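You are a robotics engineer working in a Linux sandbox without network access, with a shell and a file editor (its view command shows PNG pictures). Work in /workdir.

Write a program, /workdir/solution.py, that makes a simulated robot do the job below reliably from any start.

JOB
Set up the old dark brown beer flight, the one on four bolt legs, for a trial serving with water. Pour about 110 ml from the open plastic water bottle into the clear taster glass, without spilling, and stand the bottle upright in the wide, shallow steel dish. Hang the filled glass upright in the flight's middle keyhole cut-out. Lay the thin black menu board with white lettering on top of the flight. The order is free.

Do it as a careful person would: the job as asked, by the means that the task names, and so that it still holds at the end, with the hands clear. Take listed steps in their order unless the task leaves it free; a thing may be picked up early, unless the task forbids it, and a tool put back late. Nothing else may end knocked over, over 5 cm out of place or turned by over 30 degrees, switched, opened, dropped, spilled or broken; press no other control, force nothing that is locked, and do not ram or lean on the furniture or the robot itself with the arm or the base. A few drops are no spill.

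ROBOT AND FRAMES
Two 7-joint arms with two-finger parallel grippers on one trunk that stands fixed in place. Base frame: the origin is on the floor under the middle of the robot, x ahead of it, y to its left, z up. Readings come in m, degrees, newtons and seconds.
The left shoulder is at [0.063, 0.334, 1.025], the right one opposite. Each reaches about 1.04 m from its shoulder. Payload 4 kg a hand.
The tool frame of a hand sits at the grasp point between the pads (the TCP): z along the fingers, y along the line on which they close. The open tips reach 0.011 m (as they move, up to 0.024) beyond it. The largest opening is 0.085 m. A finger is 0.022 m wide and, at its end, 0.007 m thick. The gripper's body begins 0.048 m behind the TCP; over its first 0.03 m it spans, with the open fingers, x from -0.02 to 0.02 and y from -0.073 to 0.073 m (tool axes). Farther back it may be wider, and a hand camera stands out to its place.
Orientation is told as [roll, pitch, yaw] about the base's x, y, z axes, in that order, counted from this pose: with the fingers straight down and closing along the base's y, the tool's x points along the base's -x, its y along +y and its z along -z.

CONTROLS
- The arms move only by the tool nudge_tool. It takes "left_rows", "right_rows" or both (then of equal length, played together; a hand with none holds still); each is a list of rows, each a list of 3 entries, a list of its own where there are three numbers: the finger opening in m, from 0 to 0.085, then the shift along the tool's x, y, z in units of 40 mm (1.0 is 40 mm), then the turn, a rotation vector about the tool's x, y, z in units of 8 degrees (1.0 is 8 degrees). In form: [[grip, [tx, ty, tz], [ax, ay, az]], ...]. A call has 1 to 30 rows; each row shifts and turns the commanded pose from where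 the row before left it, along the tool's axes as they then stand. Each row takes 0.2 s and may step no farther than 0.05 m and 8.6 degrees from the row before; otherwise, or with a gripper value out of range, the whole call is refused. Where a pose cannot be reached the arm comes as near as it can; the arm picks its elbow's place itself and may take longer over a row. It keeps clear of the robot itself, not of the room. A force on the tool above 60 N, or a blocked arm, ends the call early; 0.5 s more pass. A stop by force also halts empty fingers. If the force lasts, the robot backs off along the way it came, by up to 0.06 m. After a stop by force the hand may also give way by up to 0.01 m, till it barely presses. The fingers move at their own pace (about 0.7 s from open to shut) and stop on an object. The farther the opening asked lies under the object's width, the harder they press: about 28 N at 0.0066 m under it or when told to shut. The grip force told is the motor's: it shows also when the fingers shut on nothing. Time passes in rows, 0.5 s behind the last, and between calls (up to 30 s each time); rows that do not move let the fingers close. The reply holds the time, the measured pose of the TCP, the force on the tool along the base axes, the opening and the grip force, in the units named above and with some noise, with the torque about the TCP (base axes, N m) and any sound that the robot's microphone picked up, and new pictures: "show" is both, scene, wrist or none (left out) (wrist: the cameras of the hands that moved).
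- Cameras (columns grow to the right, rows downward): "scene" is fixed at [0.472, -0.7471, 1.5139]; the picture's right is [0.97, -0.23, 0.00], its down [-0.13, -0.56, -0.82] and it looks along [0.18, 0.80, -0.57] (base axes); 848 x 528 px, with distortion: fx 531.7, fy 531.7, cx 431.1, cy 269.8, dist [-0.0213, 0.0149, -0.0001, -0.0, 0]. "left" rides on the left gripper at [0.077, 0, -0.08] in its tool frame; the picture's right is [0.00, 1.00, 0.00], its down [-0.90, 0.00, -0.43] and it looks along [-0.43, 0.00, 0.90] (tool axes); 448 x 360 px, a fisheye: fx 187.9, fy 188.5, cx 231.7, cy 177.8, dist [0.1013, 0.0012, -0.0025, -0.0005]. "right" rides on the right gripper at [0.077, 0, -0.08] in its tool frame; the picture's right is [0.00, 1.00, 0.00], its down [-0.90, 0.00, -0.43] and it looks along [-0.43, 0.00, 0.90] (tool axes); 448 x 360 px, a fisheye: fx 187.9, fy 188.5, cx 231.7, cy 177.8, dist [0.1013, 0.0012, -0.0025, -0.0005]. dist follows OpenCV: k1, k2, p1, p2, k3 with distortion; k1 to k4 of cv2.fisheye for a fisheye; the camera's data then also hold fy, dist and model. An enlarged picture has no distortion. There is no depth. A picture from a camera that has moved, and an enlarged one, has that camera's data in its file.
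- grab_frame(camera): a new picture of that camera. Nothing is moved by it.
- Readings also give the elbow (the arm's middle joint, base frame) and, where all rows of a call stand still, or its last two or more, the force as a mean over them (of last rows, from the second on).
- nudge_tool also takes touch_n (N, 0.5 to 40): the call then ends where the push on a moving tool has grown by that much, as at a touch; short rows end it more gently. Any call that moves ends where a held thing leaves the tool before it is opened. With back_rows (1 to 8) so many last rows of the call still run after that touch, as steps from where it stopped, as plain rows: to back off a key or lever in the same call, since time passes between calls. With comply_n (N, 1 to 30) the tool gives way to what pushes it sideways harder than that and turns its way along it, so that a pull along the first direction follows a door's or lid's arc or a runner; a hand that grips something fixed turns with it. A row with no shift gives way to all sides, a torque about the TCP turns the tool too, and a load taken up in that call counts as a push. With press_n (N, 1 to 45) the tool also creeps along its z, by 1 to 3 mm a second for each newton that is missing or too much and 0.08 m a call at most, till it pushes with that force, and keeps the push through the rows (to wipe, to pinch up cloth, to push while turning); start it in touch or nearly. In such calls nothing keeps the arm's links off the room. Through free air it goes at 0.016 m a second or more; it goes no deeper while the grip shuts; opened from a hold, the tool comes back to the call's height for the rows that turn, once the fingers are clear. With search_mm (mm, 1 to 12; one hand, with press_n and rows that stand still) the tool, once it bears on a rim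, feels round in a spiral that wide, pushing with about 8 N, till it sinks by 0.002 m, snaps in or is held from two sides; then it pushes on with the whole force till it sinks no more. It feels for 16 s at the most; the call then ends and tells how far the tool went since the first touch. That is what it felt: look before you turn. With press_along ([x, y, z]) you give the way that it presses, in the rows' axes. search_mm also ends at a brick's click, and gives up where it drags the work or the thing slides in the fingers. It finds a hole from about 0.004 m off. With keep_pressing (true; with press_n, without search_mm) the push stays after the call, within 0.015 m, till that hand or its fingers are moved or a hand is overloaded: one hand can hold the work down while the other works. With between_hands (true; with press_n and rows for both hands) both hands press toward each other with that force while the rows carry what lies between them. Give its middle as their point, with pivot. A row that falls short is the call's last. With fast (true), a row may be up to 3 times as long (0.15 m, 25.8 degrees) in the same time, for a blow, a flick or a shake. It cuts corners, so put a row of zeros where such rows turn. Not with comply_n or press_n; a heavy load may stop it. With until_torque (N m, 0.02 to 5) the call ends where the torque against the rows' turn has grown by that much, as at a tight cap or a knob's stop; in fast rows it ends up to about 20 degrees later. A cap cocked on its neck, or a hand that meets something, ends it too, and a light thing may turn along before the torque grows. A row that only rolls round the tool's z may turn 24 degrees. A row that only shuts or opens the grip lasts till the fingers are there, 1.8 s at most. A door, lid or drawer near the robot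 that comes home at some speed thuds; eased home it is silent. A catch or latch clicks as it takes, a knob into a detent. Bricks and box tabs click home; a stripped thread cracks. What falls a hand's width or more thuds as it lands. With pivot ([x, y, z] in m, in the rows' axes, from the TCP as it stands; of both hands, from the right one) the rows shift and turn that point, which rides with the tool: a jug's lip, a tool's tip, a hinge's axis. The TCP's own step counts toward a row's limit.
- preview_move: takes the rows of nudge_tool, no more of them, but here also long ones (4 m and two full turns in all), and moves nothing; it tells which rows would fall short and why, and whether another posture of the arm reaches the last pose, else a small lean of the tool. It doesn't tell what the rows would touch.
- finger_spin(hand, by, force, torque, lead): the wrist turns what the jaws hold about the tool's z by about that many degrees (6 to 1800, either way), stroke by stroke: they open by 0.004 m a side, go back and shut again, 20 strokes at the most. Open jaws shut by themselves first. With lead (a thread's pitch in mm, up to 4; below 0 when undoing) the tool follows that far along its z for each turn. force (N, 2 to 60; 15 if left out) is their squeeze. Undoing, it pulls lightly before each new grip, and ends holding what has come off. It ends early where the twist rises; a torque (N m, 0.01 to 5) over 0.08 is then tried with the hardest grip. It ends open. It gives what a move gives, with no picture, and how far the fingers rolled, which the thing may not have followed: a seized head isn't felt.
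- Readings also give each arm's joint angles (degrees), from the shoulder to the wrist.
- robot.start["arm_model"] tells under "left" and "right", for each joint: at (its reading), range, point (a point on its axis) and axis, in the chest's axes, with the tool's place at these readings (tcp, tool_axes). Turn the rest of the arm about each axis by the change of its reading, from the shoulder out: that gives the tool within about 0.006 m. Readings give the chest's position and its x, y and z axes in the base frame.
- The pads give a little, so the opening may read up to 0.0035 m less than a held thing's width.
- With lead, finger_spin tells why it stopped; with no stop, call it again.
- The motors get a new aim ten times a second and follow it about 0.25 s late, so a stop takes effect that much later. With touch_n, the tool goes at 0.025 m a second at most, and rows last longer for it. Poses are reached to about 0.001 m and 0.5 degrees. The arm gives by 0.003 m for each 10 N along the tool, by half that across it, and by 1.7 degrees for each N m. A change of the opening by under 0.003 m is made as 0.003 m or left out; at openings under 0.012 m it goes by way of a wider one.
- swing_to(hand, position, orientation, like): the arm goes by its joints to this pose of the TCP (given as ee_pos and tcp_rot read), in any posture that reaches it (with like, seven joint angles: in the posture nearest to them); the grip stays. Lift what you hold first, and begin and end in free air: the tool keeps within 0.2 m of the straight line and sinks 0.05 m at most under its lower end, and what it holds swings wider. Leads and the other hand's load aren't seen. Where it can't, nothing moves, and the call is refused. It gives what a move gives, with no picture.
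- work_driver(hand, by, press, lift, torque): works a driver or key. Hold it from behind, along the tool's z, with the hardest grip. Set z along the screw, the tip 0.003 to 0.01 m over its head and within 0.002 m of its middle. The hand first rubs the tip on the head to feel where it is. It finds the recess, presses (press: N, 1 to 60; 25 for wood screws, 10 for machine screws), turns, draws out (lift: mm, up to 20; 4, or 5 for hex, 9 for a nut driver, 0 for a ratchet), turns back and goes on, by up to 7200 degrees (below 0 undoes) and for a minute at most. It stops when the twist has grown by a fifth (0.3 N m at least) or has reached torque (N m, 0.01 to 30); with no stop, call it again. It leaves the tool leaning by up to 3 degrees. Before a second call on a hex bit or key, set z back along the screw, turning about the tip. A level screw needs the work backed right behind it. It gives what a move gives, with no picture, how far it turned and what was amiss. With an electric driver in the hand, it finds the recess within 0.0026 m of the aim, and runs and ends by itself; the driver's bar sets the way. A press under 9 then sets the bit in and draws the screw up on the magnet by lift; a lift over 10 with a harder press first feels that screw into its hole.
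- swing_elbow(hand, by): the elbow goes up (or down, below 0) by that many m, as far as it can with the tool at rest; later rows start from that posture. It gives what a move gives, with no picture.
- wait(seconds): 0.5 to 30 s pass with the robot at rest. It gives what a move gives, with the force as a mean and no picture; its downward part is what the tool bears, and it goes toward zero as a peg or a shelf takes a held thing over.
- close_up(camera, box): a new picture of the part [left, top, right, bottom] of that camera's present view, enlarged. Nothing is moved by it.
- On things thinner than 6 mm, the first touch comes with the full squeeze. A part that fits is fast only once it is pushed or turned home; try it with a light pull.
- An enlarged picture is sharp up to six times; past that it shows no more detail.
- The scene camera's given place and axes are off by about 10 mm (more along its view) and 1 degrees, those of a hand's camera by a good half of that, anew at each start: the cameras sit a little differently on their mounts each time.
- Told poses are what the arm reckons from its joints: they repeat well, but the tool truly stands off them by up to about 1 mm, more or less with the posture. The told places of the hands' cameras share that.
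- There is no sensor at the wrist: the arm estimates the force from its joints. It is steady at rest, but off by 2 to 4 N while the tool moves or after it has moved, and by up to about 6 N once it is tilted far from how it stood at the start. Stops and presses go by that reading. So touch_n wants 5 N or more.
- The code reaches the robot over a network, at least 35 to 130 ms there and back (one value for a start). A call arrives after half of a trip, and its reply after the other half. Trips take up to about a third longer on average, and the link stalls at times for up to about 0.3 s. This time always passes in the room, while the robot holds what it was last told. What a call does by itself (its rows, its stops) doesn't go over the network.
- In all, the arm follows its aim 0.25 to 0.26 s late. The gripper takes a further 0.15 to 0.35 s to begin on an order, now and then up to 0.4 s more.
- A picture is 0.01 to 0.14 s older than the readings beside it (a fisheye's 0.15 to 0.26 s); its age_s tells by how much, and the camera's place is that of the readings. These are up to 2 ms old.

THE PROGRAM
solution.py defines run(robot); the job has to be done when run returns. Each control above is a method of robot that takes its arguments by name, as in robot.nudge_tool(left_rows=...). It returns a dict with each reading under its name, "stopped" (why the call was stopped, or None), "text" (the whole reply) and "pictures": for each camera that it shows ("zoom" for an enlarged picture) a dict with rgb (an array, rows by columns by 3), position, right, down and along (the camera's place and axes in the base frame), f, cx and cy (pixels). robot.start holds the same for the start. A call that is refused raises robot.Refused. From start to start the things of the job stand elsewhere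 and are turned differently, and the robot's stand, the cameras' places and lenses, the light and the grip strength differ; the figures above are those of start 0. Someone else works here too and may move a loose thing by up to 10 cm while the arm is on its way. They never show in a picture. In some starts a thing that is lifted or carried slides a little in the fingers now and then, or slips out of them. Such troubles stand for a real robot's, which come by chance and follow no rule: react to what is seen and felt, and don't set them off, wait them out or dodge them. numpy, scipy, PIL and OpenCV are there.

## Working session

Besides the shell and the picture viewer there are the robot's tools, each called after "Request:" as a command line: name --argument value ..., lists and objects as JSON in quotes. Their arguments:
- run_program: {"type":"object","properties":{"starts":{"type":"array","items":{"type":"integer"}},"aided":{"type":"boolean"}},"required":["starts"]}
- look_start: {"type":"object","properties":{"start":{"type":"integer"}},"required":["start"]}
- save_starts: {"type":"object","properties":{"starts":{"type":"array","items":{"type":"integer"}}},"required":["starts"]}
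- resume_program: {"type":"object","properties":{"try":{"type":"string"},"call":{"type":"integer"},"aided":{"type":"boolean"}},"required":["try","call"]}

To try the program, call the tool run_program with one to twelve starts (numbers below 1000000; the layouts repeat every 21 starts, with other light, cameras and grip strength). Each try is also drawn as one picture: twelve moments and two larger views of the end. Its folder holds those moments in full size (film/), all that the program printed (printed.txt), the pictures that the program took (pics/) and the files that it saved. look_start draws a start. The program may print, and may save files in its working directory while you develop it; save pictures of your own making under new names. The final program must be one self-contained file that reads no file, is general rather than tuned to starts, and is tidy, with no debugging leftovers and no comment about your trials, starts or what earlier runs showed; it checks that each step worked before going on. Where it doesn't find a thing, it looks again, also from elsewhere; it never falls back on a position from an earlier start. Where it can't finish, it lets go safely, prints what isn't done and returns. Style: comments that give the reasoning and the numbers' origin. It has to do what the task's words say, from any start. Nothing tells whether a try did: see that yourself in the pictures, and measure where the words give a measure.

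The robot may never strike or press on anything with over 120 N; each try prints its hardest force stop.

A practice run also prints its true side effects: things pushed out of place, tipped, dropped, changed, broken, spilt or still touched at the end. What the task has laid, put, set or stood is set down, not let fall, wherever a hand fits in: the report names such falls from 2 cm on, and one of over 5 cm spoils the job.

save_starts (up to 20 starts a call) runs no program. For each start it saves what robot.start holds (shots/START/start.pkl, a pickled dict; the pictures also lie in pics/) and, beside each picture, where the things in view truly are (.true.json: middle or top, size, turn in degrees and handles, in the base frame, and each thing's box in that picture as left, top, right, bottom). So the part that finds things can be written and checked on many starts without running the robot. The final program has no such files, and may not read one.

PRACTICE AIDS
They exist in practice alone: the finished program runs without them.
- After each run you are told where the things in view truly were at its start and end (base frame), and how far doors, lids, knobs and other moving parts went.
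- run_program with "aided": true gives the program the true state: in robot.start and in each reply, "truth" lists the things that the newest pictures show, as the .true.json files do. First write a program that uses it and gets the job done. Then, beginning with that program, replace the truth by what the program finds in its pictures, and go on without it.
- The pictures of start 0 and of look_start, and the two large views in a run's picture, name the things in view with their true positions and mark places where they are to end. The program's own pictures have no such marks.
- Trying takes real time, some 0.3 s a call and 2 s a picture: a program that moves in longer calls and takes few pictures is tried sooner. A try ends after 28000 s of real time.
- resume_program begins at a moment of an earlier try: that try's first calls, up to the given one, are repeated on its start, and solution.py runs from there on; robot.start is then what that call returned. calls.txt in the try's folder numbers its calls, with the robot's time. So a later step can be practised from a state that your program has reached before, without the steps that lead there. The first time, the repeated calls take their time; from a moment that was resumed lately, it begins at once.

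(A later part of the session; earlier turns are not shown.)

```bash
cd /workdir; sed -n 1,420p src/p4_job.py
```

```text
# --------------------------------------------------------------------------
# The water in the glass
# --------------------------------------------------------------------------

class Gauge:
    """Reads the water's height on the glass's inner wall against a picture from before the pour."""

    HEIGHTS = np.arange(0.008, 0.1, 0.0004)

    def __init__(self, pose, view):
        self.pose, self.match = pose, match(GLASS, pose[None], [view])[0]
        facing = azimuth_of(place(view.pose) - place(pose))
        around = facing + np.r_[-60:61:2, 120:241:2]  # the near wall, then the far one
        radius = np.interp(self.HEIGHTS, *np.transpose(GLASS.bore))
        self.wall = place(pose) + circle(radius[:, None], self.HEIGHTS[:, None], around)
        self.before = self.unrolled(view)

    def unrolled(self, view):
        return view.sample(view.log, view.project(self.wall)).mean(2)

    @staticmethod
    def volume(height):
        """Millilitres in the bore, a cut-off cone, up to a height."""
        floor, a = GLASS.bore[0]
        b = np.interp(height, *np.transpose(GLASS.bore))
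        return 1e6 * np.pi / 3 * max(height - floor, 0) * (a * a + a * b + b * b)

    def read(self, view):
        """Millilitres, or None if no waterline shows.

        The surface looks darker than the water under it, so the unrolled wall has a level
        step at its height. The median along the wall drops the stream, splashes and glints.
        """
        if match(GLASS, self.pose[None], [view])[0] < 0.5 * self.match:
            raise Trouble("the glass has moved")
        steps = gaussian_filter(self.unrolled(view) - self.before, (2, 1), order=(1, 0))
        near, far = (np.median(half, 1) for half in np.split(steps, 2, 1))
        line = -near + 0.5 * abs(far)
        note('gauge %.1f near %.4f far %.4f' % (self.volume(self.HEIGHTS[line.argmax()]), -near[line.argmax()], far[line.argmax()]), thing=GLASS, pose=None, views=[view])
        return self.volume(self.HEIGHTS[line.argmax()]) if line.max() > 0.008 else None


# --------------------------------------------------------------------------
# The job
# --------------------------------------------------------------------------

PORTION = 110      # ml
HOVER = 0.31       # m over the bench: a swing may sink 0.05, and the bottle stands 0.213 tall
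BENCH_FRONT = 0.4  # m: the bench begins at or before this x
OFFCUT = 0.02      # m: the height of the wood that the menu board lies on
DISH_FLOOR = 0.015
MOVED = 0.13       # m: someone may move a thing by 0.1
WORKPLACE = (0.32, -0.48), (0.97, 0.42)  # the corners of the bench's part that the hands can reach
MAST = block(frame(-0.05 * X), (0, 0), 0, 2, 0.06)  # it stands on the trunk, between the shoulders
SEAT = frame((FLIGHT.keyhole_x, 0, 0.049))  # the glass in the flight's frame, its taper bearing in the keyhole
THINGS = FLIGHT, DISH, BOTTLE, BOARD, GLASS  # in the order of finding: the glass is the faintest
LET_GO = {GLASS: OPEN, BOTTLE: OPEN, BOARD: 0.062}  # the opening that frees each thing
LEAST_MATCH = {GLASS: 0.4, BOTTLE: 0.4, DISH: 0.5, BOARD: 0.8, FLIGHT: 0.35}

# The left hand's poses for the first look (position, azimuth, pitch); the right one's are mirrored.
SURVEY = [((0.45, 0.22, 1.22), 20, 72), ((0.65, 0.13, 1.2), -10, 70),
          ((0.53, 0.14, 1.2), -50, 48), ((0.47, 0.14, 1.19), -5, 48)]
PARKED = (0.42, 0.34, 1.22), 0, 65

# The furniture around the flight, in its frame: (x from, to), (y from, to), (foot, top).
FURNITURE = [((-0.135, 0.22), (0.275, 0.42), (0.25, 0.36)),   # work light
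             ((-0.09, 0.09), (-0.67, -0.335), (0, 0.125)),    # oak flight
             ((0.155, 0.45), (-0.3, 0.23), (0, 0.17)),        # toolbox
             ((0.065, 0.1), (-0.33, 0.25), (0, 0.04)),        # rail
             ((0.2, 0.5), (0.3, 0.4), (0, 0.8))]              # side panel

# Tilt of the bottle and height of its lip over the glass's rim. The lip comes down as fast
# as the bottle's foot swings clear of the glass and the bench. By the bottle's shape, water
# up to its shoulder starts to run at 73 degrees, and every degree more gives about 20 ml.
POUR_PATH = [(0, 0.26), (20, 0.245), (45, 0.17), (60, 0.09), (70, 0.045), (77, 0.025), (95, 0.025)]
READY = 70


class Job:
    def __init__(self, robot):
        self.readings = dict(robot.start)
        self.mounts = np.zeros((2, 6))
        self.left = Arm(robot, "left", self.readings, self.mounts[0])
        self.right = Arm(robot, "right", self.readings, self.mounts[1])
        self.bench = None
        self.at = {}        # where each thing was last seen standing
        self.lost = set()   # things that have to be searched for
        self.furniture, self.offcut = [], []
        self.water = 0.0
        self.retries = 0    # of the present step

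    def other(self, arm):
        return self.right if arm is self.left else self.left

    def choose(self, cost, what):
        """The number of the cheapest candidate. Retries shuffle the near ties, so as to try other ways."""
        note('%s: %d of %d, cost %.1f' % (what, np.isfinite(cost).sum(), len(cost), cost.min()))
        if not np.isfinite(cost.min()):
            raise Trouble(f"there is no clear way to {what}")
        return int((cost + self.retries * np.random.default_rng(self.retries).random(len(cost))).argmin())

    def thing_blocks(self, without=()):
        blocks = []
        for thing, pose in self.at.items():
            if thing in without or thing in (self.left.thing, self.right.thing):
                continue
            if thing is BOTTLE:  # its body, and its neck
                blocks += [block(pose, (0, 0), 0, 0.16, 0.032), block(pose, (0, 0), 0, thing.height, 0.023)]
            elif isinstance(thing, Round):
                blocks.append(block(pose, (0, 0), 0, thing.height, thing.half[0]))
            else:
                blocks.append(block(pose, thing.half, 0, thing.height))
        return blocks

    def room(self, without=()):
        """All that stands in the room."""
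        bench = block(frame(self.bench * Z), (0.4, 1), -0.5, 0, middle=(0.7, 0))
        offcut = [] if BOARD in without else self.offcut
        return np.array([bench, MAST] + self.furniture + offcut + self.thing_blocks(without))

    def blocks(self, arm, without=()):
        """All that the arm has to keep clear of."""
        return np.r_[self.room(without), self.other(arm).blocks()]

    def hovering(self, tools):
        return raised(tools, np.maximum(self.bench + HOVER - place(tools)[..., 2], 0))

    # ---- finding things

    def levels(self, thing):
        """The heights at which a thing's foot can rest."""
        higher = {BOARD: (OFFCUT, FLIGHT.height), BOTTLE: (DISH_FLOOR,), GLASS: (place(SEAT)[2],)}
        return self.bench + np.array([0, *higher.get(thing, ())])

    def is_over(self, pose, support, spot, reach):
        return support in self.at and np.linalg.norm((place(pose) - place(self.at[support] @ spot))[:2]) < reach

    def plausible(self, thing, pose):
        """The bottle stands higher only in the dish, and the glass only in its keyhole."""
        higher = place(pose)[2] > self.bench + 0.008
        if thing is BOTTLE:
            return higher == self.is_over(pose, DISH, frame(), DISH.half[0])
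        if thing is GLASS and higher:
            return self.is_over(pose, FLIGHT, SEAT, 0.015)
        if thing is GLASS:  # keyholes, the bottle and the dish are round too, but it cannot stand inside them
            centre = np.r_[place(pose) + 0.03 * Z, 0.01]
            return clearance(centre[None, None], self.room(without=(GLASS, BOARD))).min() > 0
        return True

    def best_fit(self, thing, views, reach=None):
        """The thing's likeliest pose and its score: anywhere, or within reach of its last place."""
        by_colour = thing in (BOTTLE, BOARD, FLIGHT)
        if thing is FLIGHT and reach:
            # Its colour tells it from the oak flight, but from the side a sheen hides that. And as
            # its keyholes repeat, the places one keyhole to the left and right always have to compete.
            by_colour, reach = False, MOVED
        area = WORKPLACE if reach is None else place(self.at[thing])[:2] + [[-reach], [reach]]
        # It takes views from several sides to tell a thing's height and lean.
        rests = [self.at[thing]] if len(views) == 1 else frame(np.outer(self.levels(thing), Z))
        found = [entry for rest in rests
                 for entry in search(thing, views, *area, rest, lambda pose: self.plausible(thing, pose), by_colour)]
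        middle = frame((*np.mean(area, 0), self.bench))
        pose, score = max(found, key=lambda entry: entry[1], default=(middle, 0))
        if thing is BOARD and len(views) > 1:  # after a slip it may lean on something
            leaning, better = refine(BOARD, pose, views, range(6), steps=(0.008, 0.004, 0.002, 0.001, 0.0004))
            if better > 1.12 * score and lean_of(leaning) > 3:
                pose, score = leaning, better
        note('detect %s at %.3f: %.2f / %.2f' % (thing.name, place(pose)[2], score, max([0] + [s for p, s in found if gap(p, pose)[0] > 0.006])), thing=thing, pose=pose, views=views)
        return pose, score

    def record(self, thing, pose):
        """Notes a sure sighting."""
        self.at[thing] = pose
        self.lost.discard(thing)
        if thing is BOARD and not self.offcut and abs(place(pose)[2] - self.bench - OFFCUT) < 0.005:
            self.offcut = [block(pose, (0.02, 0.1), -OFFCUT, 0)]
        if thing is FLIGHT and not self.furniture:
            self.furniture = [block(pose, (np.ptp(x) / 2, np.ptp(y) / 2), *z, middle=(np.mean(x), np.mean(y)))
                              for x, y, z in FURNITURE]

    def survey(self):
        """Both hands look over the bench from above everything on it; on a retry from farther back."""
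        arms = self.left, self.right
        views = [arm.look((100, 80, 364, 300)) for arm in arms]
        for number, ((x, y, z), azimuth, pitch) in enumerate(SURVEY):
            for arm in arms:
                goal = aimed((x - 0.015 * (self.retries % 5), arm.sign * y, z), arm.sign * azimuth, pitch)
                if number == 0:  # elbow up and camera ahead, which leaves the wrist room to roll
                    arm.swing(goal, (10, 0, 0, 80, 10, 85, -45))
                else:
                    arm.go(goal)
            views += [arm.look((100, 20, 364, 240)) for arm in arms]
        self.bench = calibrate(views, self.mounts)
        note('bench %.4f' % self.bench, mounts=self.mounts)
        self.lost = set(THINGS)
        for thing in THINGS:
            self.at[thing], score = self.best_fit(thing, views)
            if score > LEAST_MATCH[thing]:
                self.record(thing, self.at[thing])

    def lookouts(self, thing):
        """Tool poses high over the bench from which the camera has the thing in view, and their costs."""
        middle = place(self.at[thing])[:2]
        azimuth, pitch, back = combinations(range(-120, 121, 20), (30, 45, 60), (0.1, 0.18, 0.26))
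        tools = aimed(np.r_[middle, self.bench + HOVER] - circle(back, 0, azimuth), azimuth, pitch)
        sight = apply(inverse(tools @ self.left.camera), np.array([[*middle, self.bench + thing.height]]))[:, 0]
        # The fingers fill the picture's lower part, so the thing is best 10 degrees above its middle.
        above = np.degrees(np.arctan2(-sight[:, 1], sight[:, 2]))
        return tools, ((above - 10) / 12) ** 2 + 3 * back

    def sight_lines(self, tools, thing, points):
        """Thin spheres from each tool's camera to the thing's points: eight before each, three from it on."""
        eyes = place(tools @ self.left.camera)[:, None, None]
        lines = eyes + np.linspace(0.2, 1.2, 11)[:, None] * (apply(self.at[thing], points)[:, None] - eyes)
        return np.concatenate([lines, np.full(lines.shape[:3] + (1,), 0.008)], 3)

    def find(self, thing):
        """Looks for a lost thing around its last place, with a free hand.

        In one view chance edges can pass for a clear thing, so it takes three from different sides.
        """
        arm = self.left if self.left.thing is None else self.right
        self.park(self.other(arm))
        self.withdraw(arm)
        tools, cost = self.lookouts(thing)
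        blocks = self.blocks(arm)
        lines = self.sight_lines(tools, thing, circle(0.07, thing.height / 2, np.arange(0, 360, 45)))
        cost += 6 * (clearance(lines[:, :, :8], self.blocks(arm, without=(thing,))).min(2) < 0).mean(1)
        near, wide = [], []
        for _ in range(5):
            joints, swing = arm.rate_swing(tools, blocks)
            best = self.choose(cost + swing, f"look for the {thing.name}")
            arm.swing(tools[best], joints[best])
            near.append(arm.look(arm.box_around(thing, self.at[thing], MOVED)))
            wide.append(arm.look())
            cost += 6 * (gap(tools @ arm.camera, tools[best] @ arm.camera)[0] < 0.17)
            if len(near) >= 3:
                pose, score = self.best_fit(thing, near, MOVED)
                if score > LEAST_MATCH[thing]:
                    self.record(thing, pose)
                    return
        self.at[thing] = self.best_fit(thing, wide)[0]  # only a guess, around which the next search begins
        raise Trouble(f"the {thing.name} does not show from any side")

    def look_again(self, thing, arm):
        """Takes a close look at a thing. If it is no longer where it was, the step starts over."""
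        before = self.at[thing]
        pose, score = self.best_fit(thing, [arm.look(arm.box_around(thing, before, 0.025))], 0.025)
        distance, angle = gap(before, pose)
        if score < LEAST_MATCH[thing] or distance > 0.01 or angle > 6:
            self.lost.add(thing)
            raise Trouble(f"the {thing.name} is no longer where it was")
        self.record(thing, pose)

    # ---- taking and putting

    def withdraw(self, arm):
        """Takes a hand up to where it can swing: back along its fingers, then up and, if far out, inward."""
        if place(arm.aim)[2] > self.bench + HOVER - 0.005:
            return
        back, inward = combinations((0, 0.04, 0.08, 0.12) if arm.thing is None else (0,), (0, 0.07, 0.14))
        away = backed(arm.aim, back)
        up = self.hovering(away)
        up[:, :3, 3] -= circle(inward, 0, azimuth_of(place(arm.aim) - arm.points[0]))
        cost = arm.rate_route([(up, arm.body(), self.blocks(arm))], 10 * (back + inward), away)[0]
        # With something close all round, the way the hand came is the safest.
        best = cost.argmin() if np.isfinite(cost.min()) else np.lexsort((inward, -back))[0]
        arm.go(away[best], up[best])

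    def park(self, arm):
        """Puts an empty hand out of the other one's way, with a step aside first if the swing needs it."""
        position, azimuth, pitch = PARKED
        goal = aimed(np.multiply(position, (1, arm.sign, 1)), azimuth, pitch)
        if arm.thing is not None or gap(arm.aim, goal)[0] < 0.01:
            return
        self.withdraw(arm)
        shifts = combinations((0, -0.1, 0.1), arm.sign * np.array([0, 0.1, 0.2]), (0, 0.08)).T
        asides, blocks = frame(shifts) @ arm.aim, self.blocks(arm)
        cost, ((_, postures),) = arm.rate_route([(asides, arm.body(), blocks)], 10 * np.linalg.norm(shifts, axis=1))
        joints, swing = arm.rate_swing(np.broadcast_to(goal, asides.shape), blocks, postures[-1])
        best = self.choose(cost + swing, "park the hand")
        if best:
            arm.go(asides[best])
        arm.swing(goal, joints[best])

    def take(self, arm, thing, grips, cost, stops, opening, width):
        """Picks a thing up by the best of the grips (tool poses in its frame).

        The hand stops at the given distances to look again, and the fingers have to end
        about the given width apart.
        """
        self.park(self.other(arm))
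        self.withdraw(arm)
        tools, hand = self.at[thing] @ grips, hand_spheres(opening)
        near = backed(tools, stops[0])
        hover = self.hovering(near)
        everything, others = self.blocks(arm), self.blocks(arm, without=(thing,))
        joints, swing = arm.rate_swing(hover, everything)
        legs = [(near, hand, everything), (backed(tools, 0.005), hand, others), (raised(tools, 0.1), hand, others)]
        best = self.choose(arm.rate_route(legs, cost + swing, hover, joints)[0], f"take the {thing.name}")
        note('grip az %.0f pitch %.0f joints %s' % (azimuth_of(tools[best][:3, 2]), lean_of(tools[best]) - 90, joints[best].round()))
        arm.swing(hover[best], joints[best])
        arm.opening = opening
        for back in stops:
            arm.go(backed(self.at[thing] @ grips[best], back))
            self.look_again(thing, arm)
        arm.go(self.at[thing] @ grips[best], pace=(0.015, 4))
        arm.set_opening(width - 0.015)  # from 0.0066 m under the width on, the grip is the hardest
        note('width %.4f force %.1f' % (arm.width, self.readings[arm.side + '_grasp_force']))
        if abs(arm.width - width) > 0.006:
            arm.set_opening(opening)
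            self.lost.add(thing)
            raise Trouble(f"the fingers did not close on the {thing.name}")
        arm.thing, arm.grip, arm.slipped = thing, grips[best], False
        arm.go(raised(arm.aim, 0.03), pace=(0.008, 4))
        self.check_grip(arm)

    def check_grip(self, arm, watcher=None):
        """Makes sure that the thing is still held; with both cameras, also measures how it has slid."""
        thing, pose = arm.thing, arm.pose @ inverse(arm.grip)
        if not arm.holding:
            raise Trouble(f"the {thing.name} has slipped out of the fingers")
        if watcher is None or thing is BOARD:  # the board has 5 mm of pad under it, so it holds or it drops
            return
        views = [hand.look(hand.box_around(thing, pose, 0.012)) for hand in (arm, watcher)]
        seen = (held_bottle if thing is BOTTLE else held_glass)(arm.pose, pose, views)
        note('in hand %s %s width %.4f' % (thing.name, 'NOT SEEN' if seen is None else 'shift %s turn %.1f' % ((place(inverse(inverse(seen) @ arm.pose) @ arm.grip) * 1000).round(1), gap(pose, seen)[1]), arm.width), thing=thing, pose=seen, views=views, tool=arm.pose, grip=arm.grip)
        if seen is not None:
            ends = np.outer((0, thing.height), Z)
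            slide = np.linalg.norm(place(inverse(seen) @ arm.pose) - place(arm.grip))
            if np.linalg.norm(apply(seen, ends) - apply(pose, ends), axis=1).max() > 0.002:  # the fit's own error
                arm.grip = inverse(seen) @ arm.pose
            if slide > 0.008:  # the hand's way has to be planned anew
                raise Trouble(f"the {thing.name} has slid by {slide:.3f} m in the fingers")

    def post_watcher(self, arm, cost, tracks, busy, spots, spot_cost, target, points):
        """Picks one of the arm's routes, and sends the free hand to watch a target from the best spot.

        The spot has to be clear of the whole route, and see the target's points while the
        arm is on the legs that busy names. Gives the route's number.
        """
        watcher = self.other(arm)
        self.withdraw(watcher)
        hover, blocks = self.hovering(spots), self.blocks(watcher)
        joints, swing = watcher.rate_swing(hover, blocks)
        self.choose(swing, f"watch the {target.name}")
        spot_cost, ((_, postures),) = watcher.rate_route([(spots, watcher.body(), blocks)], spot_cost + swing, hover, joints)
        watchers = np.concatenate([carried(spots, watcher.body()), watcher.link_spheres(postures[-1])], 1)
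        lines = self.sight_lines(spots, target, points)
        hidden = clearance(lines[:, :, :8], self.room(without=(target,))).min(2) < 0
        totals = np.full((len(cost), len(spots)), np.inf)
        for route in np.argsort(cost)[:min(10, np.isfinite(cost).sum())]:
            swept = [arm.blocks(ways[::-2, route], postures[::-2, route]) for ways, postures in tracks]
            working = [arm.blocks(ways[-1:, route], postures[-1:, route]) for ways, postures in tracks[busy]]
            covered = hidden | (clearance(lines, np.concatenate(working)).min(2) < 0)
            room = clearance(watchers, np.concatenate(swept)) - 0.01
            totals[route] = cost[route] + spot_cost + crowding(room) + 12 * covered.mean(1)
        route, spot = np.unravel_index(self.choose(totals.ravel(), f"watch the {target.name}"), totals.shape)
        note('route cost %.1f; watch az %.0f pitch %.0f at %s cost %.1f' % (cost[route], azimuth_of(spots[spot][:3, 2]), lean_of(spots[spot]) - 90, place(spots[spot]).round(2), spot_cost[spot]))
        watcher.swing(hover[spot], joints[spot])
        watcher.go(spots[spot])
        self.look_again(target, watcher)
        return route

    def carry(self, arm, spots, cost, over, leave):
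        """Brings the held thing to a height over the best of the spots (poses of the thing).

        Gives that spot's number, and the tracks from there down and away again.
        """
        self.park(self.other(arm))
        spot, level, swerve = combinations(range(len(spots)), (0.07, 0.145, 0.25), (0, -0.12, 0.12))
        spot = spot.astype(int)
        goals, heights = spots[spot] @ arm.grip, place(spots[spot])[:, 2] - self.bench
        height = place(arm.aim @ inverse(arm.grip))[2] - self.bench
        start = raised(arm.aim, np.maximum(level - height, 0))
        end = raised(goals, np.maximum(level - heights, over))
        middle = blend(start, end, [0.5])[0]
        middle[:, :3, 3] += circle(swerve, 0, azimuth_of(place(end) - place(start)) + 90)
        body, blocks = arm.body(), self.blocks(arm)
        # The thing may begin inside the dish or a keyhole, so on the way up only the hand is checked.
        legs = [(start, hand_spheres(arm.width), blocks)] + [(way, body, blocks) for way in (middle, end, raised(goals, over))]
        legs += [(raised(way, 0.008), hand_spheres(LET_GO[arm.thing]), blocks) for way in (goals, backed(goals, leave))]
        cost, tracks = arm.rate_route(legs, cost[spot] + 12 * level + 15 * abs(swerve))
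        best = self.choose(cost, f"put the {arm.thing.name} down")
        note('put spot %d level %.2f swerve %.2f az %.0f lean %.0f' % (spot[best], level[best], swerve[best], azimuth_of(goals[best][:3, 2]), lean_of(spots[spot[best]])))
        arm.go(start[best], *([middle[best]] if swerve[best] else []), end[best], raised(goals[best], over))
        return spot[best], [(ways[:, [best]], postures[:, [best]]) for ways, postures in tracks[3:]]

    def lower(self, arm, spot, sink, leave):
        """Lowers the thing till it touches or has gone sink past the spot, opens, and backs away."""
        goal, height = spot @ arm.grip, 0.016
        arm.go(raised(goal, height), pace=(0.008, 3))
        for _ in range(2):  # the force reading drifts by 4 N, so an early touch has to come twice
            # At 1.5 mm a row the stop, which acts 0.25 s late, lets the push grow by 6 N more at most.
            heights = np.linspace(height, -sink, 2 + int((height + sink) / 0.0015))[1:]
            arm.follow(raised(goal, heights), touch_n=7)
            height = place(arm.aim)[2] - place(goal)[2]
            note('down: aim %.4f real %.4f force %s' % (height, place(arm.pose)[2] - place(goal)[2], self.readings[arm.side + '_contact_force']))
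            if height < 0.005:
                break
        self.check_grip(arm)
        self.release(arm)
        arm.go(backed(arm.aim, leave), pace=(0.015, 4))

    def release(self, arm):
        """Opens the hand, and takes what it held to stand right under it till a look tells better."""
        thing, pose = arm.thing, arm.pose @ inverse(arm.grip)
        x, y, z = place(pose)
        level = max((level for level in self.levels(thing) if level < z + 0.01), default=self.bench)
        self.at[thing] = frame((x, y, level)) @ turn(Z, azimuth_of(pose[:3, 0]))
        arm.thing = arm.grip = None
        arm.set_opening(LET_GO[thing])

    def put(self, arm, support, spots, cost, over, sink, leave):
        """Sets the held thing down at the best of the spots (its poses in the support's frame).

        The holding hand's camera is half blind, so the other hand looks at the support and
        the thing before it goes down.
```

```bash
cd /workdir; sed -n 421,900p src/p4_job.py
```

```text
        """
        thing, watcher = arm.thing, self.other(arm)
        best, tracks = self.carry(arm, self.at[support] @ spots, cost, over, leave)
        edge = circle(1, 0, np.arange(0, 360, 45)) * [*support.half, 0] + support.height * Z
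        self.post_watcher(arm, np.zeros(1), tracks, slice(1), *self.lookouts(support), support, edge)
        self.check_grip(arm, watcher)
        spot = self.at[support] @ spots[best]
        arm.go(*raised(spot @ arm.grip, [over, 0.016]), pace=(0.008, 3))
        self.check_grip(arm, watcher)
        self.lower(arm, spot, sink, leave)
        self.look_again(thing, arm)
        self.park(watcher)

    def put_aside(self, arm):
        """Sets a thing that could not be placed down again where it was taken, or on the bench near there."""
        x, y = combinations((0, -0.08, -0.16), (0, 0.08, -0.08))
        spots = frame(np.c_[x, y, 0 * x]) @ self.at[arm.thing]
        spots[1:] = frame(np.c_[place(spots)[1:, :2], np.full(len(x) - 1, self.bench)]) @ turn(Z, azimuth_of(spots[0, :3, 0]))
        usable = clearance(carried(raised(spots, 0.012), skin(arm.thing)), self.room()).min(1) > 0.008
        usable &= place(spots)[:, 0] > BENCH_FRONT + 0.06
        usable[0] = True
        best, _ = self.carry(arm, spots, np.where(usable, 30 * np.hypot(x, y), np.inf), over=0.03, leave=0.06)
        self.lower(arm, spots[best], sink=0.005, leave=0.06)

    # ---- the menu board

    def board_is_laid(self):
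        """It lies level on the flight and leaves the middle keyhole free."""
        x, y, z = apply(inverse(self.at[FLIGHT]) @ self.at[BOARD], BOARD.rim[:, 0]).T
        clear = np.hypot(x - FLIGHT.keyhole_x, y).min() > FLIGHT.keyhole_radius + 0.003
        return clear and abs(z - FLIGHT.height).max() < 0.008 and x.max() < 0.09 and abs(y).max() < 0.15

    def lay_board(self):
        """Pinches the board by its long edges and lays it on the strip behind the keyholes."""
        arm, width = self.left, 2 * BOARD.half[0]
        if arm.thing is None:
            if self.board_is_laid():
                return
            # The hand leans along the board, which keeps its camera over it and its wrist low.
            side, lean, offset = combinations((1, -1), (0, 12, 25), (0, 0.03, -0.03))
            # The tips end 5 mm under the board. Where it lies flat on something they bear on
            # that with about 15 N, and so still catch its 2 mm edges.
            reach = fingertip(width) * np.cos(np.radians(lean)) + 0.011 * np.sin(np.radians(lean))
            grips = aimed(np.c_[0 * side, side * offset, reach - 0.005], -90 * side, 90 - lean)
            cost = (25 - lean) / 5 + (0.03 - offset) / 0.03
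            self.take(arm, BOARD, grips, cost, stops=(0.12, 0.05), opening=width + 0.024, width=width)
        # To reach far, the hand has to tip forward. Then the near finger comes down on the
        # flight first, and the board settles from there: by 0.02 m at 30 degrees.
        half_turn, tip = combinations((0, 180), range(0, 33, 4))
        spots = frame(0.034 * X) @ turn(Y, -tip) @ turn(Z, half_turn)
        fingers = carried(spots @ arm.grip, hand_spheres(width))
        lowest = np.minimum((fingers[..., 2] - fingers[..., 3]).min(1), apply(spots, BOARD.rim[:, 0])[..., 2].min(1))
        spots = raised(spots, FLIGHT.height + 0.001 - lowest)
        self.put(arm, FLIGHT, spots, tip / 3, over=0.025, sink=0, leave=0.04)
        if not self.board_is_laid():
            raise Trouble("the menu board does not lie where it should")

    # ---- the bottle

    def take_bottle(self):
        # The pads lie just under the shoulder, high enough to pass over the flights beside it.
        azimuth, pitch, height = combinations(range(-45, 91, 7), (20, 30), (0.105, 0.122))
        grips = frame(axes=self.at[BOTTLE][:3, :3].T) @ aimed(np.outer(height, Z), azimuth, pitch)
        cost = (pitch - 20) / 5 + (height - 0.105) * 40 + (azimuth / 60) ** 2
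        self.take(self.right, BOTTLE, grips, cost, stops=(0.16, 0.1, 0.06), opening=OPEN, width=0.062)

    def pouring(self, tilt, heading, hand):
        """The tool's pose with the bottle tilted toward a heading; hand is the fingers' azimuth from it.

        The lip stays 8 mm short of the glass's middle, as the stream curves forward.
        """
        grip = self.right.grip
        lip = frame((-0.008, 0, GLASS.height + np.interp(tilt, *np.transpose(POUR_PATH))))
        bottle = lip @ turn(Y, tilt) @ frame((-0.011, 0, -BOTTLE.height))
        spin = turn(Z, hand - azimuth_of(np.cross(Z, grip[:3, 1])))
        return frame(place(self.at[GLASS])) @ turn(Z, heading) @ bottle @ spin @ grip

    def pour(self):
        """The right hand pours into the glass where it stands, and the left one watches the level."""
        arm, watcher = self.right, self.left
        if self.water > PORTION - 8:
            return
        if arm.thing is not None and place(arm.grip)[2] > 0.138:  # it has slid till the pads are on its shoulder
            self.put_aside(arm)
        if arm.thing is None:
            self.take_bottle()
        # The bottle tips mostly by a roll of the wrist, so the pads bear its weight by their shape.
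        heading, hand = combinations(range(-180, 180, 15), (-85, -70, -55, 55, 70, 85))
        route = [self.pouring(tilt, heading, hand) for tilt, _ in POUR_PATH]
        lifted = raised(arm.aim, place(route[0][0])[2] - place(arm.aim)[2])
        body, room = arm.body(), self.room()
        cost, tracks = arm.rate_route([(way, body, room) for way in [lifted] + route], 2.0 * (abs(hand) < 60))
        self.choose(cost, "pour")
        # From 0.2 m away and 30 degrees above, the whole waterline shows under the rim.
        azimuth, back, height = combinations(range(-40, 41, 10), (0.15, 0.19), (0.08, 0.1, 0.14))
        spots = self.at[FLIGHT] @ SEAT @ aimed(circle(-back, height, azimuth), azimuth, 20)
        spot_cost = 20 * (abs(height - 0.1) + back - 0.15) + (azimuth / 15) ** 2
        wall = circle(0.018, 0.075, np.arange(0, 360, 45))
        best = self.post_watcher(arm, cost, tracks, slice(-3, None), spots, spot_cost, GLASS, wall)
        way = heading[best], hand[best]
        note('pour heading %.0f hand %.0f' % way)
        arm.go(lifted, self.pouring(0, *way))
        try:
            for start, end in ((0, 45), (45, READY), (READY, READY)):
                self.check_grip(arm, watcher)
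                self.look_again(GLASS, watcher)
                self.tip(way, start, end)
            self.dose(way)
        finally:
            if arm.holding:
                self.tip(way, lean_of(arm.aim @ inverse(arm.grip)), 0)

    def tip(self, way, start, end):
        """Tilts the bottle along the pouring path, easing in and out at 3 degrees a row at most."""
        shares = np.linspace(0, 1, 2 + int(abs(end - start) / 2))[1:]
        self.right.go(self.pouring(start, *way))
        self.right.trace([self.pouring(tilt, *way) for tilt in start + (end - start) * shares ** 2 * (3 - 2 * shares)])

    def dose(self, way):
        """Tilts on in small steps while the left hand's camera reads the level."""
        arm, watcher = self.right, self.left
        box = watcher.box_around(GLASS, self.at[GLASS], 0.004)
        gauge = Gauge(self.at[GLASS], watcher.look(box))
        tilt, already = READY, self.water

        def measure():
            volume = gauge.read(watcher.look(box))
            self.water = self.water if volume is None else volume
            note('t %.2f tilt %.2f real %.2f water %.1f' % (self.readings['t'], tilt, lean_of(arm.pose @ inverse(arm.grip)), self.water))
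            return self.readings["t"], self.water

        for _ in range(4):  # the pour, and top-ups if it falls short
            record = [measure()]
            try:
                while True:
                    record.append(measure())
                    # The water sloshes by about 3 ml, so a line is laid through the last readings.
                    times, volumes = np.transpose(record[-4:])
                    flow, water = np.polyfit(times - times[-1], volumes, 1) if len(times) > 2 else (0, volumes[-1])
                    # From a picture to the end of the stream 0.5 s pass, and the next picture is 0.8 s away.
                    if water + (0.5 + 0.4) * flow > PORTION:
                        break
                    # At 89 degrees the bottle holds about 150 ml; if none has come by then, more tilt won't do.
                    if tilt >= (89 if self.water < 2 else POUR_PATH[-1][0]):
                        raise Trouble("no more water arrives in the glass")
                    # The stream is let thin out toward the end: at 4 ml/s a late stop adds little.
                    wanted = np.clip((PORTION - water) / 4, 4, 12)
                    tilt += 1.0 if self.water < already + 2 else 0.5 if flow < 0.8 * wanted else 0
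                    arm.trace([self.pouring(tilt, *way)])
                    self.check_grip(arm)
            finally:  # whatever ends the pour, the stream is cut at once
                arm.trace([self.pouring(tilt - back, *way) for back in (4, 7)])
            arm.call("wait", seconds=2)
            measure()
            if self.water > PORTION - 5:
                return
            tilt -= 1
            self.tip(way, tilt - 6, tilt)

    def bottle_is_in_dish(self):
        return self.is_over(self.at[BOTTLE], DISH, frame(), 0.035)

    def stand_bottle(self):
        arm = self.right
        if arm.thing is None:
            if self.bottle_is_in_dish():
                return
            self.take_bottle()
        azimuth = np.arange(-45, 136, 10)
        spots = frame(DISH_FLOOR * Z) @ turn(Z, azimuth - azimuth_of(arm.grip[:3, 2]))
        cost = abs(azimuth - azimuth_of(arm.aim[:3, 2])) / 90
        self.put(arm, DISH, spots, cost, over=0.065, sink=0.005, leave=0.08)
        if not self.bottle_is_in_dish():
            raise Trouble("the bottle does not stand in the dish")

    # ---- the glass

    def glass_is_hung(self):
        return np.linalg.norm(place(self.at[GLASS]) - place(self.at[FLIGHT] @ SEAT)) < 0.008

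    def hang_glass(self):
        """Holds the glass just under its rim and lowers it into the keyhole from above."""
        arm, sunk = self.left, FLIGHT.height - place(SEAT)[2]
        if arm.thing is None:
            if self.glass_is_hung():
                return
            azimuth, pitch = combinations(range(-120, 76, 10), (25, 35, 45))
            # As low as it can be with the fingertips 7 mm over the plank when the glass hangs.
            below = 0.011 * np.cos(np.radians(pitch)) + fingertip(0.064) * np.sin(np.radians(pitch))
            grips = frame(axes=self.at[GLASS][:3, :3].T) @ aimed(np.outer(sunk + 0.007 + below, Z), azimuth, pitch)
            cost = abs(pitch - 30) / 10 + ((azimuth + 20) / 70) ** 2
            self.take(arm, GLASS, grips, cost, stops=(0.12, 0.06), opening=OPEN, width=0.063)
        azimuth = np.arange(-80, 41, 10)
        spots = SEAT @ turn(Z, azimuth - azimuth_of(arm.grip[:3, 2]))
        cost = abs(azimuth - azimuth_of(arm.aim[:3, 2])) / 90
        self.put(arm, FLIGHT, spots, cost, over=sunk + 0.03, sink=0.002, leave=0.08)
        if not self.glass_is_hung():
            raise Trouble("the glass does not hang in the middle keyhole")

    # ---- the whole

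    def recover(self):
        """After a trouble: notices what has slipped out, and looks for what is lost."""
        for arm in (self.left, self.right):
            if arm.thing is not None and not arm.holding:
                self.lost.add(arm.thing)
                self.release(arm)
        if self.retries in (4, 8) and self.bench is not None:  # start afresh, with a new look and a new grip
            self.free_hands()
            for arm in (self.left, self.right):
                self.park(arm)
            self.survey()
        for thing in THINGS:
            if thing in self.lost:
                self.find(thing)

    def attempt(self, what, *parts):
        """Each step begins from what is held and seen, so after a trouble it can simply be run again."""
        for self.retries in range(12):
            try:
                for part in parts:
                    part()
                return True
            except Trouble as trouble:
                print(f"Trouble while trying to {what}: {trouble}.")
        return False

    def free_hands(self):
        for arm in (self.left, self.right):
            if arm.holding:
                self.put_aside(arm)
            elif arm.thing is not None:
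                self.release(arm)
        if self.bench is not None:  # before that is known, the hands have not come down
            for arm in (self.left, self.right):
                self.withdraw(arm)

    def run(self):
        """The board goes first, while the flight is bare and no water can be spilt."""
        look, hang, pour = "look over the bench", "hang the glass", "pour the water"
        steps = [(look, self.survey, None), ("lay the menu board on the flight", self.lay_board, look),
                 (hang, self.hang_glass, look), (pour, self.pour, hang),
                 ("stand the bottle in the dish", self.stand_bottle, pour)]
        undone = [what for what, _, _ in steps]
        for what, step, needed in 2 * steps:  # in a second round, what was in the way may have gone
            if what in undone and needed not in undone:
                if self.attempt(what, self.recover, step):
                    undone.remove(what)
                elif not self.attempt("free the hands", self.free_hands):
                    break
        if not self.attempt("free the hands", self.free_hands):
            undone.append("free the hands")
        print("Not done: " + "; ".join(undone) + "." if undone else f"Done, with {self.water:.0f} ml in the glass.")


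def run(robot):
    Job(robot).run()
```

```bash
cd /workdir/dev; cat t25.py; cat plan_test.py; cat ds.py | head -40; cat stub.sh; cat wrap.py; cat hooks.py; cat ed.py; cat lg.sh; cat ov.py
```

```text
from plan_test import *
for n in map(int,sys.argv[1:]):
    res,out,t,job=dry(n); i=[k for k,o in enumerate(out) if o.startswith('take the bottle')]
    print(n,place(job.at[FLIGHT])[:2].round(2),res,' | '.join(o for o in out[i[0]:] if 'park' not in o).replace('the ','').replace(', cost','').split('| put spot')[0] if i else out[-3:])
# dry run of the planner on a layout, with a fake robot that follows my own kinematics
from ds import *
import main
class Fake:
    class Refused(Exception): pass
    def __init__(s,n): s.start=pickle.load(open(f'/workdir/shots/{n}/start.pkl','rb'))
def dry(n,shift=None,verbose=True):
    job=Job(Fake(n)); T=truth_of(n)
    for m in range(n+21,40,21):
        for k,v in truth_of(m).items(): T.setdefault(k,v)
    out=[]; main.note=lambda t,**d: out.append(t)
    job.bench=.86
    for th in THINGS: job.at[th]=T[th.name]
    job.furniture=[block(job.at[FLIGHT],(np.ptp(x)/2,np.ptp(y)/2),*z,middle=(np.mean(x),np.mean(y))) for x,y,z in FURNITURE]
    if shift: shift(job)
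    job.offcut=[block(job.at[BOARD],(0.02,0.1),-OFFCUT,0)]
    def setq(a,q):
        p=a.forward(q[None])[0][0]; job.readings[a.side+'_joint angles']=q; job.readings[a.side+'_ee_pos']=place(p)
        job.readings[a.side+'_tcp_rot']=Rotation.from_matrix(p[:3,:3]@FINGERS_DOWN).as_euler('xyz',degrees=True)
    for a in(job.left,job.right):
        def swing(goal,q,a=a):
            setq(a,a.solve(np.array(q,float)[None],goal[None],20)[0][0]); a.aim=goal
        def follow(poses,a=a,**k):
            q=a.joints[None]
            for p in poses: q,m=a.solve(q,p[None],2)
            setq(a,q[0]); a.aim=poses[-1]
            if m[0]>.004: return 'short'
        def set_opening(o,a=a): a.opening=o; job.readings[a.side+'_grip_width']=o if o>.06 else o+.014
        a.swing,a.follow,a.set_opening=swing,follow,set_opening
        p,az,pi=SURVEY[-1]; swing(aimed(np.multiply(p,(1,a.sign,1)),a.sign*az,pi),(10,0,0,80,10,55,-45))
    job.look_again=lambda *a:None; job.check_grip=lambda *a:None
    def dose(way): job.tip(way,READY,88); job.water=110
    job.dose=dose
    t=time.time(); res='ok'
    try:
        for st in(job.lay_board,job.hang_glass,job.pour,job.stand_bottle): st()
        for a in(job.left,job.right): job.withdraw(a)
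    except Trouble as e: res='FAIL %s'%e
    return res,out,time.time()-t,job
if __name__=='__main__':
    for n in map(int,sys.argv[2:]):
        res,out,t,job=dry(n)
        if sys.argv[1]=='v': print(n,res,'%.0fs'%t); print('\n'.join(out))
        else: print(n,res,'%.0fs'%t,' | '.join(o.split(': ')[1].replace(' of ','/').replace(', cost','') for o in out if ', cost' in o and 'park' not in o))
import sys,glob,pickle,json,importlib.util,numpy as np,cv2,time
src=''.join(open(f).read() for f in sorted(glob.glob('/workdir/src/p*.py')))
open('/workdir/dev/main.py','w').write(src)
from main import *
np.set_printoptions(precision=4,suppress=True,linewidth=170)
NAMES={'water bottle':'bottle','taster glass':'glass','steel parts dish':'dish','menu board':'menu board','old beer flight':'flight'}
def truth_of(n):
    T={}
    for f in glob.glob(f'/workdir/shots/{n}/pics/*.true.json'):
        for t in json.load(open(f))['things']:
            if t['name'] in NAMES: T[NAMES[t['name']]]=frame([*t['centre'][:2],0.88 if t['name']=='menu board' else 0.86])@turn(Z,t['yaw']+90 if t['name'] in('menu board','old beer flight') else 0)
    return T
def load(D):
    mounts=np.zeros((2,6)); V=[]
    for i,h in enumerate(('left','right')):
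        for f in sorted(glob.glob(D+f'/sv_{h}*.pkl')): V.append(View(pickle.load(open(f,'rb')),mounts[i]))
    return V,mounts
def draw(view,items,s=2):
    im=cv2.resize(view.rgb[:,:,::-1],None,fx=s,fy=s,interpolation=cv2.INTER_CUBIC)
    for th,pose in items:
        o=th.outline(place(inverse(pose)@view.pose)[None])[0]
        for q in view.project(apply(pose,o.mean(1))):
            if abs(q).max()<3000: cv2.circle(im,tuple(int(x) for x in np.round((q+.5)*s*16-8)),16,(0,0,255),-1,cv2.LINE_AA,4)
    return im
DS=sorted(glob.glob('/workdir/runs/008_start*'))

#!/bin/bash
# stub.sh [hook]: development stub with logging
cd /workdir/dev; python3 -c "import ds"
printf "import sys; sys.path.insert(0,'/workdir/dev')\nimport wrap, hooks\ndef run(robot): wrap.run(robot, ${1:-None})\n" > /workdir/solution.py; cat /workdir/solution.py
# development wrapper: logs notes, saves views, compares with the truth
import sys,pickle,traceback,time
import numpy as np, cv2
import main
from main import *
NAMES={'water bottle':'bottle','taster glass':'glass','steel parts dish':'dish','menu board':'menu board','old beer flight':'flight'}
def run(robot,hook=None):
    log=open('log.txt','w'); job=Job(robot); n=[0]; truth={}; calls=[0]
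    np.set_printoptions(precision=4,suppress=True,linewidth=170)
    pickle.dump(robot.start,open('start.pkl','wb'))
    def note(text,**d):
        if d.get('views'):
            n[0]+=1; th=d['thing']
            pickle.dump(dict(text=text,thing=th.name,pose=d['pose'],tool=d.get('tool'),grip=d.get('grip'),truth=job.readings.get('truth'),at={k.name:v for k,v in job.at.items()},bench=job.bench,
               views=[dict(rgb=v.rgb,f=v.f,cx=v.centre[0],cy=v.centre[1],position=place(v.told),right=v.told[:3,0],down=v.told[:3,1],along=v.told[:3,2],mount=v.mount.copy()) for v in d['views']] if len(d['views'])<6 or th is FLIGHT else None),open('n%03d.pkl'%n[0],'wb'))
            text='[%d] '%n[0]+text
            if d['pose'] is not None and not text.split('] ')[1].startswith('t '):
                text+=' pos %s'%place(d['pose']).round(4)
                for t in job.readings.get('truth') or []:
                    if NAMES.get(t['name'])==th.name:
                        text+=' err %s tilt %s'%(((apply(d['pose'],np.array([[0,0,t['size'][2]/2 if th is not FLIGHT else .099]]))[0]-t['centre'])*1000).round(1),t['tilt'])
        log.write('c%d %.1f %s\n'%(calls[0],job.readings['t'],text)); log.flush()
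    main.note=note
    oc=Arm.call
    def call(self,control,**a):
        calls[0]+=1; r=oc(self,control,**a)
        if r.get('stopped'): note('STOPPED %s: %s'%(control,r['stopped']))
        if 'sound' in r.get('text','').lower() or 'heard' in r.get('text','').lower(): note('SOUND '+r['text'][-200:])
        return r
    Arm.call=call
    og=Job.check_grip
    def cg(self,arm,w=None):
        for t in job.readings.get('truth') or []:
            if NAMES.get(t['name'])==arm.thing.name and w is None: note('grip check width %.4f'%arm.width)
        return og(self,arm,w)
    Job.check_grip=cg
    import builtins
    def pr(*a): note(' '.join(map(str,a))); builtins.print(*a)
    main.print=pr
    if hook: hook(job)
    else: job.run()
    note('end cpu %.0f'%time.process_time())
# development only: emulates disturbances by spoiling what the program believes
import numpy as np, main
from main import *
def moved(job):
    rng=np.random.default_rng(int(abs(job.readings['right_joint angles'][0]*1000)))
    def shift(th):
        for _ in range(300):
            p=frame(circle(rng.uniform(.05,.1),0,rng.uniform(0,360)))@job.at[th]
            if th in(BOARD,FLIGHT): p=p@turn(Z,rng.uniform(-15,15))
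            if th is FLIGHT:
                if place(p)[0]<place(job.at[th])[0]+.005 and abs(place(p)[1]-place(job.at[th])[1])<.09: break
                continue
            bl=np.array(job.thing_blocks(without=(th,))+job.furniture)
            if clearance(carried(p,skin(th))[None],bl).min()>.02 and place(p)[0]-th.half[0]>.38: break
        main.note('HOOK believe %s at %s, really %s'%(th.name,place(p).round(3),place(job.at[th]).round(3))); job.at[th]=p
    done=set()
    def once(key,th):
        if key not in done: done.add(key); shift(th)
    ot,op,otb=job.take,job.put,job.take_bottle
    def take(arm,th,*a,**k): once(('t',th),th); return ot(arm,th,*a,**k)
    def put(arm,sup,*a,**k):
        if arm.thing is not BOARD: once(('p',sup),sup)
        return op(arm,sup,*a,**k)
    def tb(): otb(); once('pour',GLASS)
    job.take,job.put,job.take_bottle=take,put,tb
    job.run()
def aside(job):
    done=set(); op=job.put
    mode=int(abs(job.readings['right_joint angles'][0]*1000))%2
    def put(arm,sup,*a,**k):
        th=arm.thing
        if th not in done and (th is BOARD or ALL):
            done.add(th); main.note('HOOK put aside '+th.name)
            if th is BOARD:
                job.at[BOARD]=frame((-.085,0,-OFFCUT))@job.at[BOARD]@turn(Z,TW)
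            job.free_hands(); job.lost.add(th); raise Trouble('hook')
        return op(arm,sup,*a,**k)
    job.put=put
    job.run()
def board_only(tw):
    def hook(job):
        global ALL,TW
        ALL,TW=False,tw
        job.pour=job.stand_bottle=job.hang_glass=lambda:None
        aside(job)
    return hook
def sub(p,a,b):
    s=open(p).read(); assert s.count(a)==1,(p,a,s.count(a)); open(p,'w').write(s.replace(a,b))
def between(p,a,b,new):
    s=open(p).read(); i=s.index(a); j=s.index(b,i); open(p,'w').write(s[:i]+new+s[j:])
G,V,M,J=['/workdir/src/'+n for n in('p1_geometry.py','p2_vision.py','p3_motion.py','p4_job.py')]
#!/bin/bash
# short log of a run
for d in "$@"; do echo "== $d"; grep -v -E "gauge|^c[0-9]+ [0-9.]+ t |watch the|park the|swing (left|right)|grip check|STOPPED nudge_tool: stopped in row [0-9]+ \((left|right) hand\): the force on the tool changed by as much" /workdir/runs/$d/log.txt | sed -E 's/ pos \[[^]]*\]//; s/joints \[.*//; s/ +/ /g' | cut -c1-170; grep -E "^c[0-9]+ [0-9.]+ t " /workdir/runs/$d/log.txt | awk '$10>0{printf "%s/%s ", $6+0,$10}'; echo; done
# overlay: ov.py run cols [t] numbers...   (t: draw the true pose too)
from ds import *
BY={t.name:t for t in THINGS}
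def loadn(D,n):
    d=pickle.load(open(f'{D}/n{n:03d}.pkl','rb')); d['V']=[View(v,v['mount']) for v in d['views'] or []]; d['th']=BY.get(d['thing']); d['true']=None
    for t in d['truth'] or []:
        if NAMES.get(t['name'])==d['thing'] and t['tilt']<2:
            d['true']=frame([*t['centre'][:2],t['foot_top_z'][0]-(0.089 if d['th'] is FLIGHT else 0)])@turn(Z,t['yaw']+90)
    return d
if __name__=='__main__':
    D='../runs/'+sys.argv[1]; cols=int(sys.argv[2]); ims=[]; tr=sys.argv[3]=='t'
    for n in map(int,sys.argv[3+tr:]):
        d=loadn(D,n)
        for v in d['V']:
            p=d['true'] if tr and d['true'] is not None else d['pose']
            im=draw(v,[(d['th'],p)] if p is not None else [],s=2); s=min(1900//cols,896)/896; im=cv2.resize(im,None,fx=s,fy=s,interpolation=cv2.INTER_AREA)
            cv2.putText(im,str(n),(5,20),0,.7,(0,255,255),2); ims.append(im)
    while len(ims)%cols: ims.append(ims[0]*0)
    cv2.imwrite('../pics/a.png',np.vstack([np.hstack(ims[i:i+cols]) for i in range(0,len(ims),cols)]))
```

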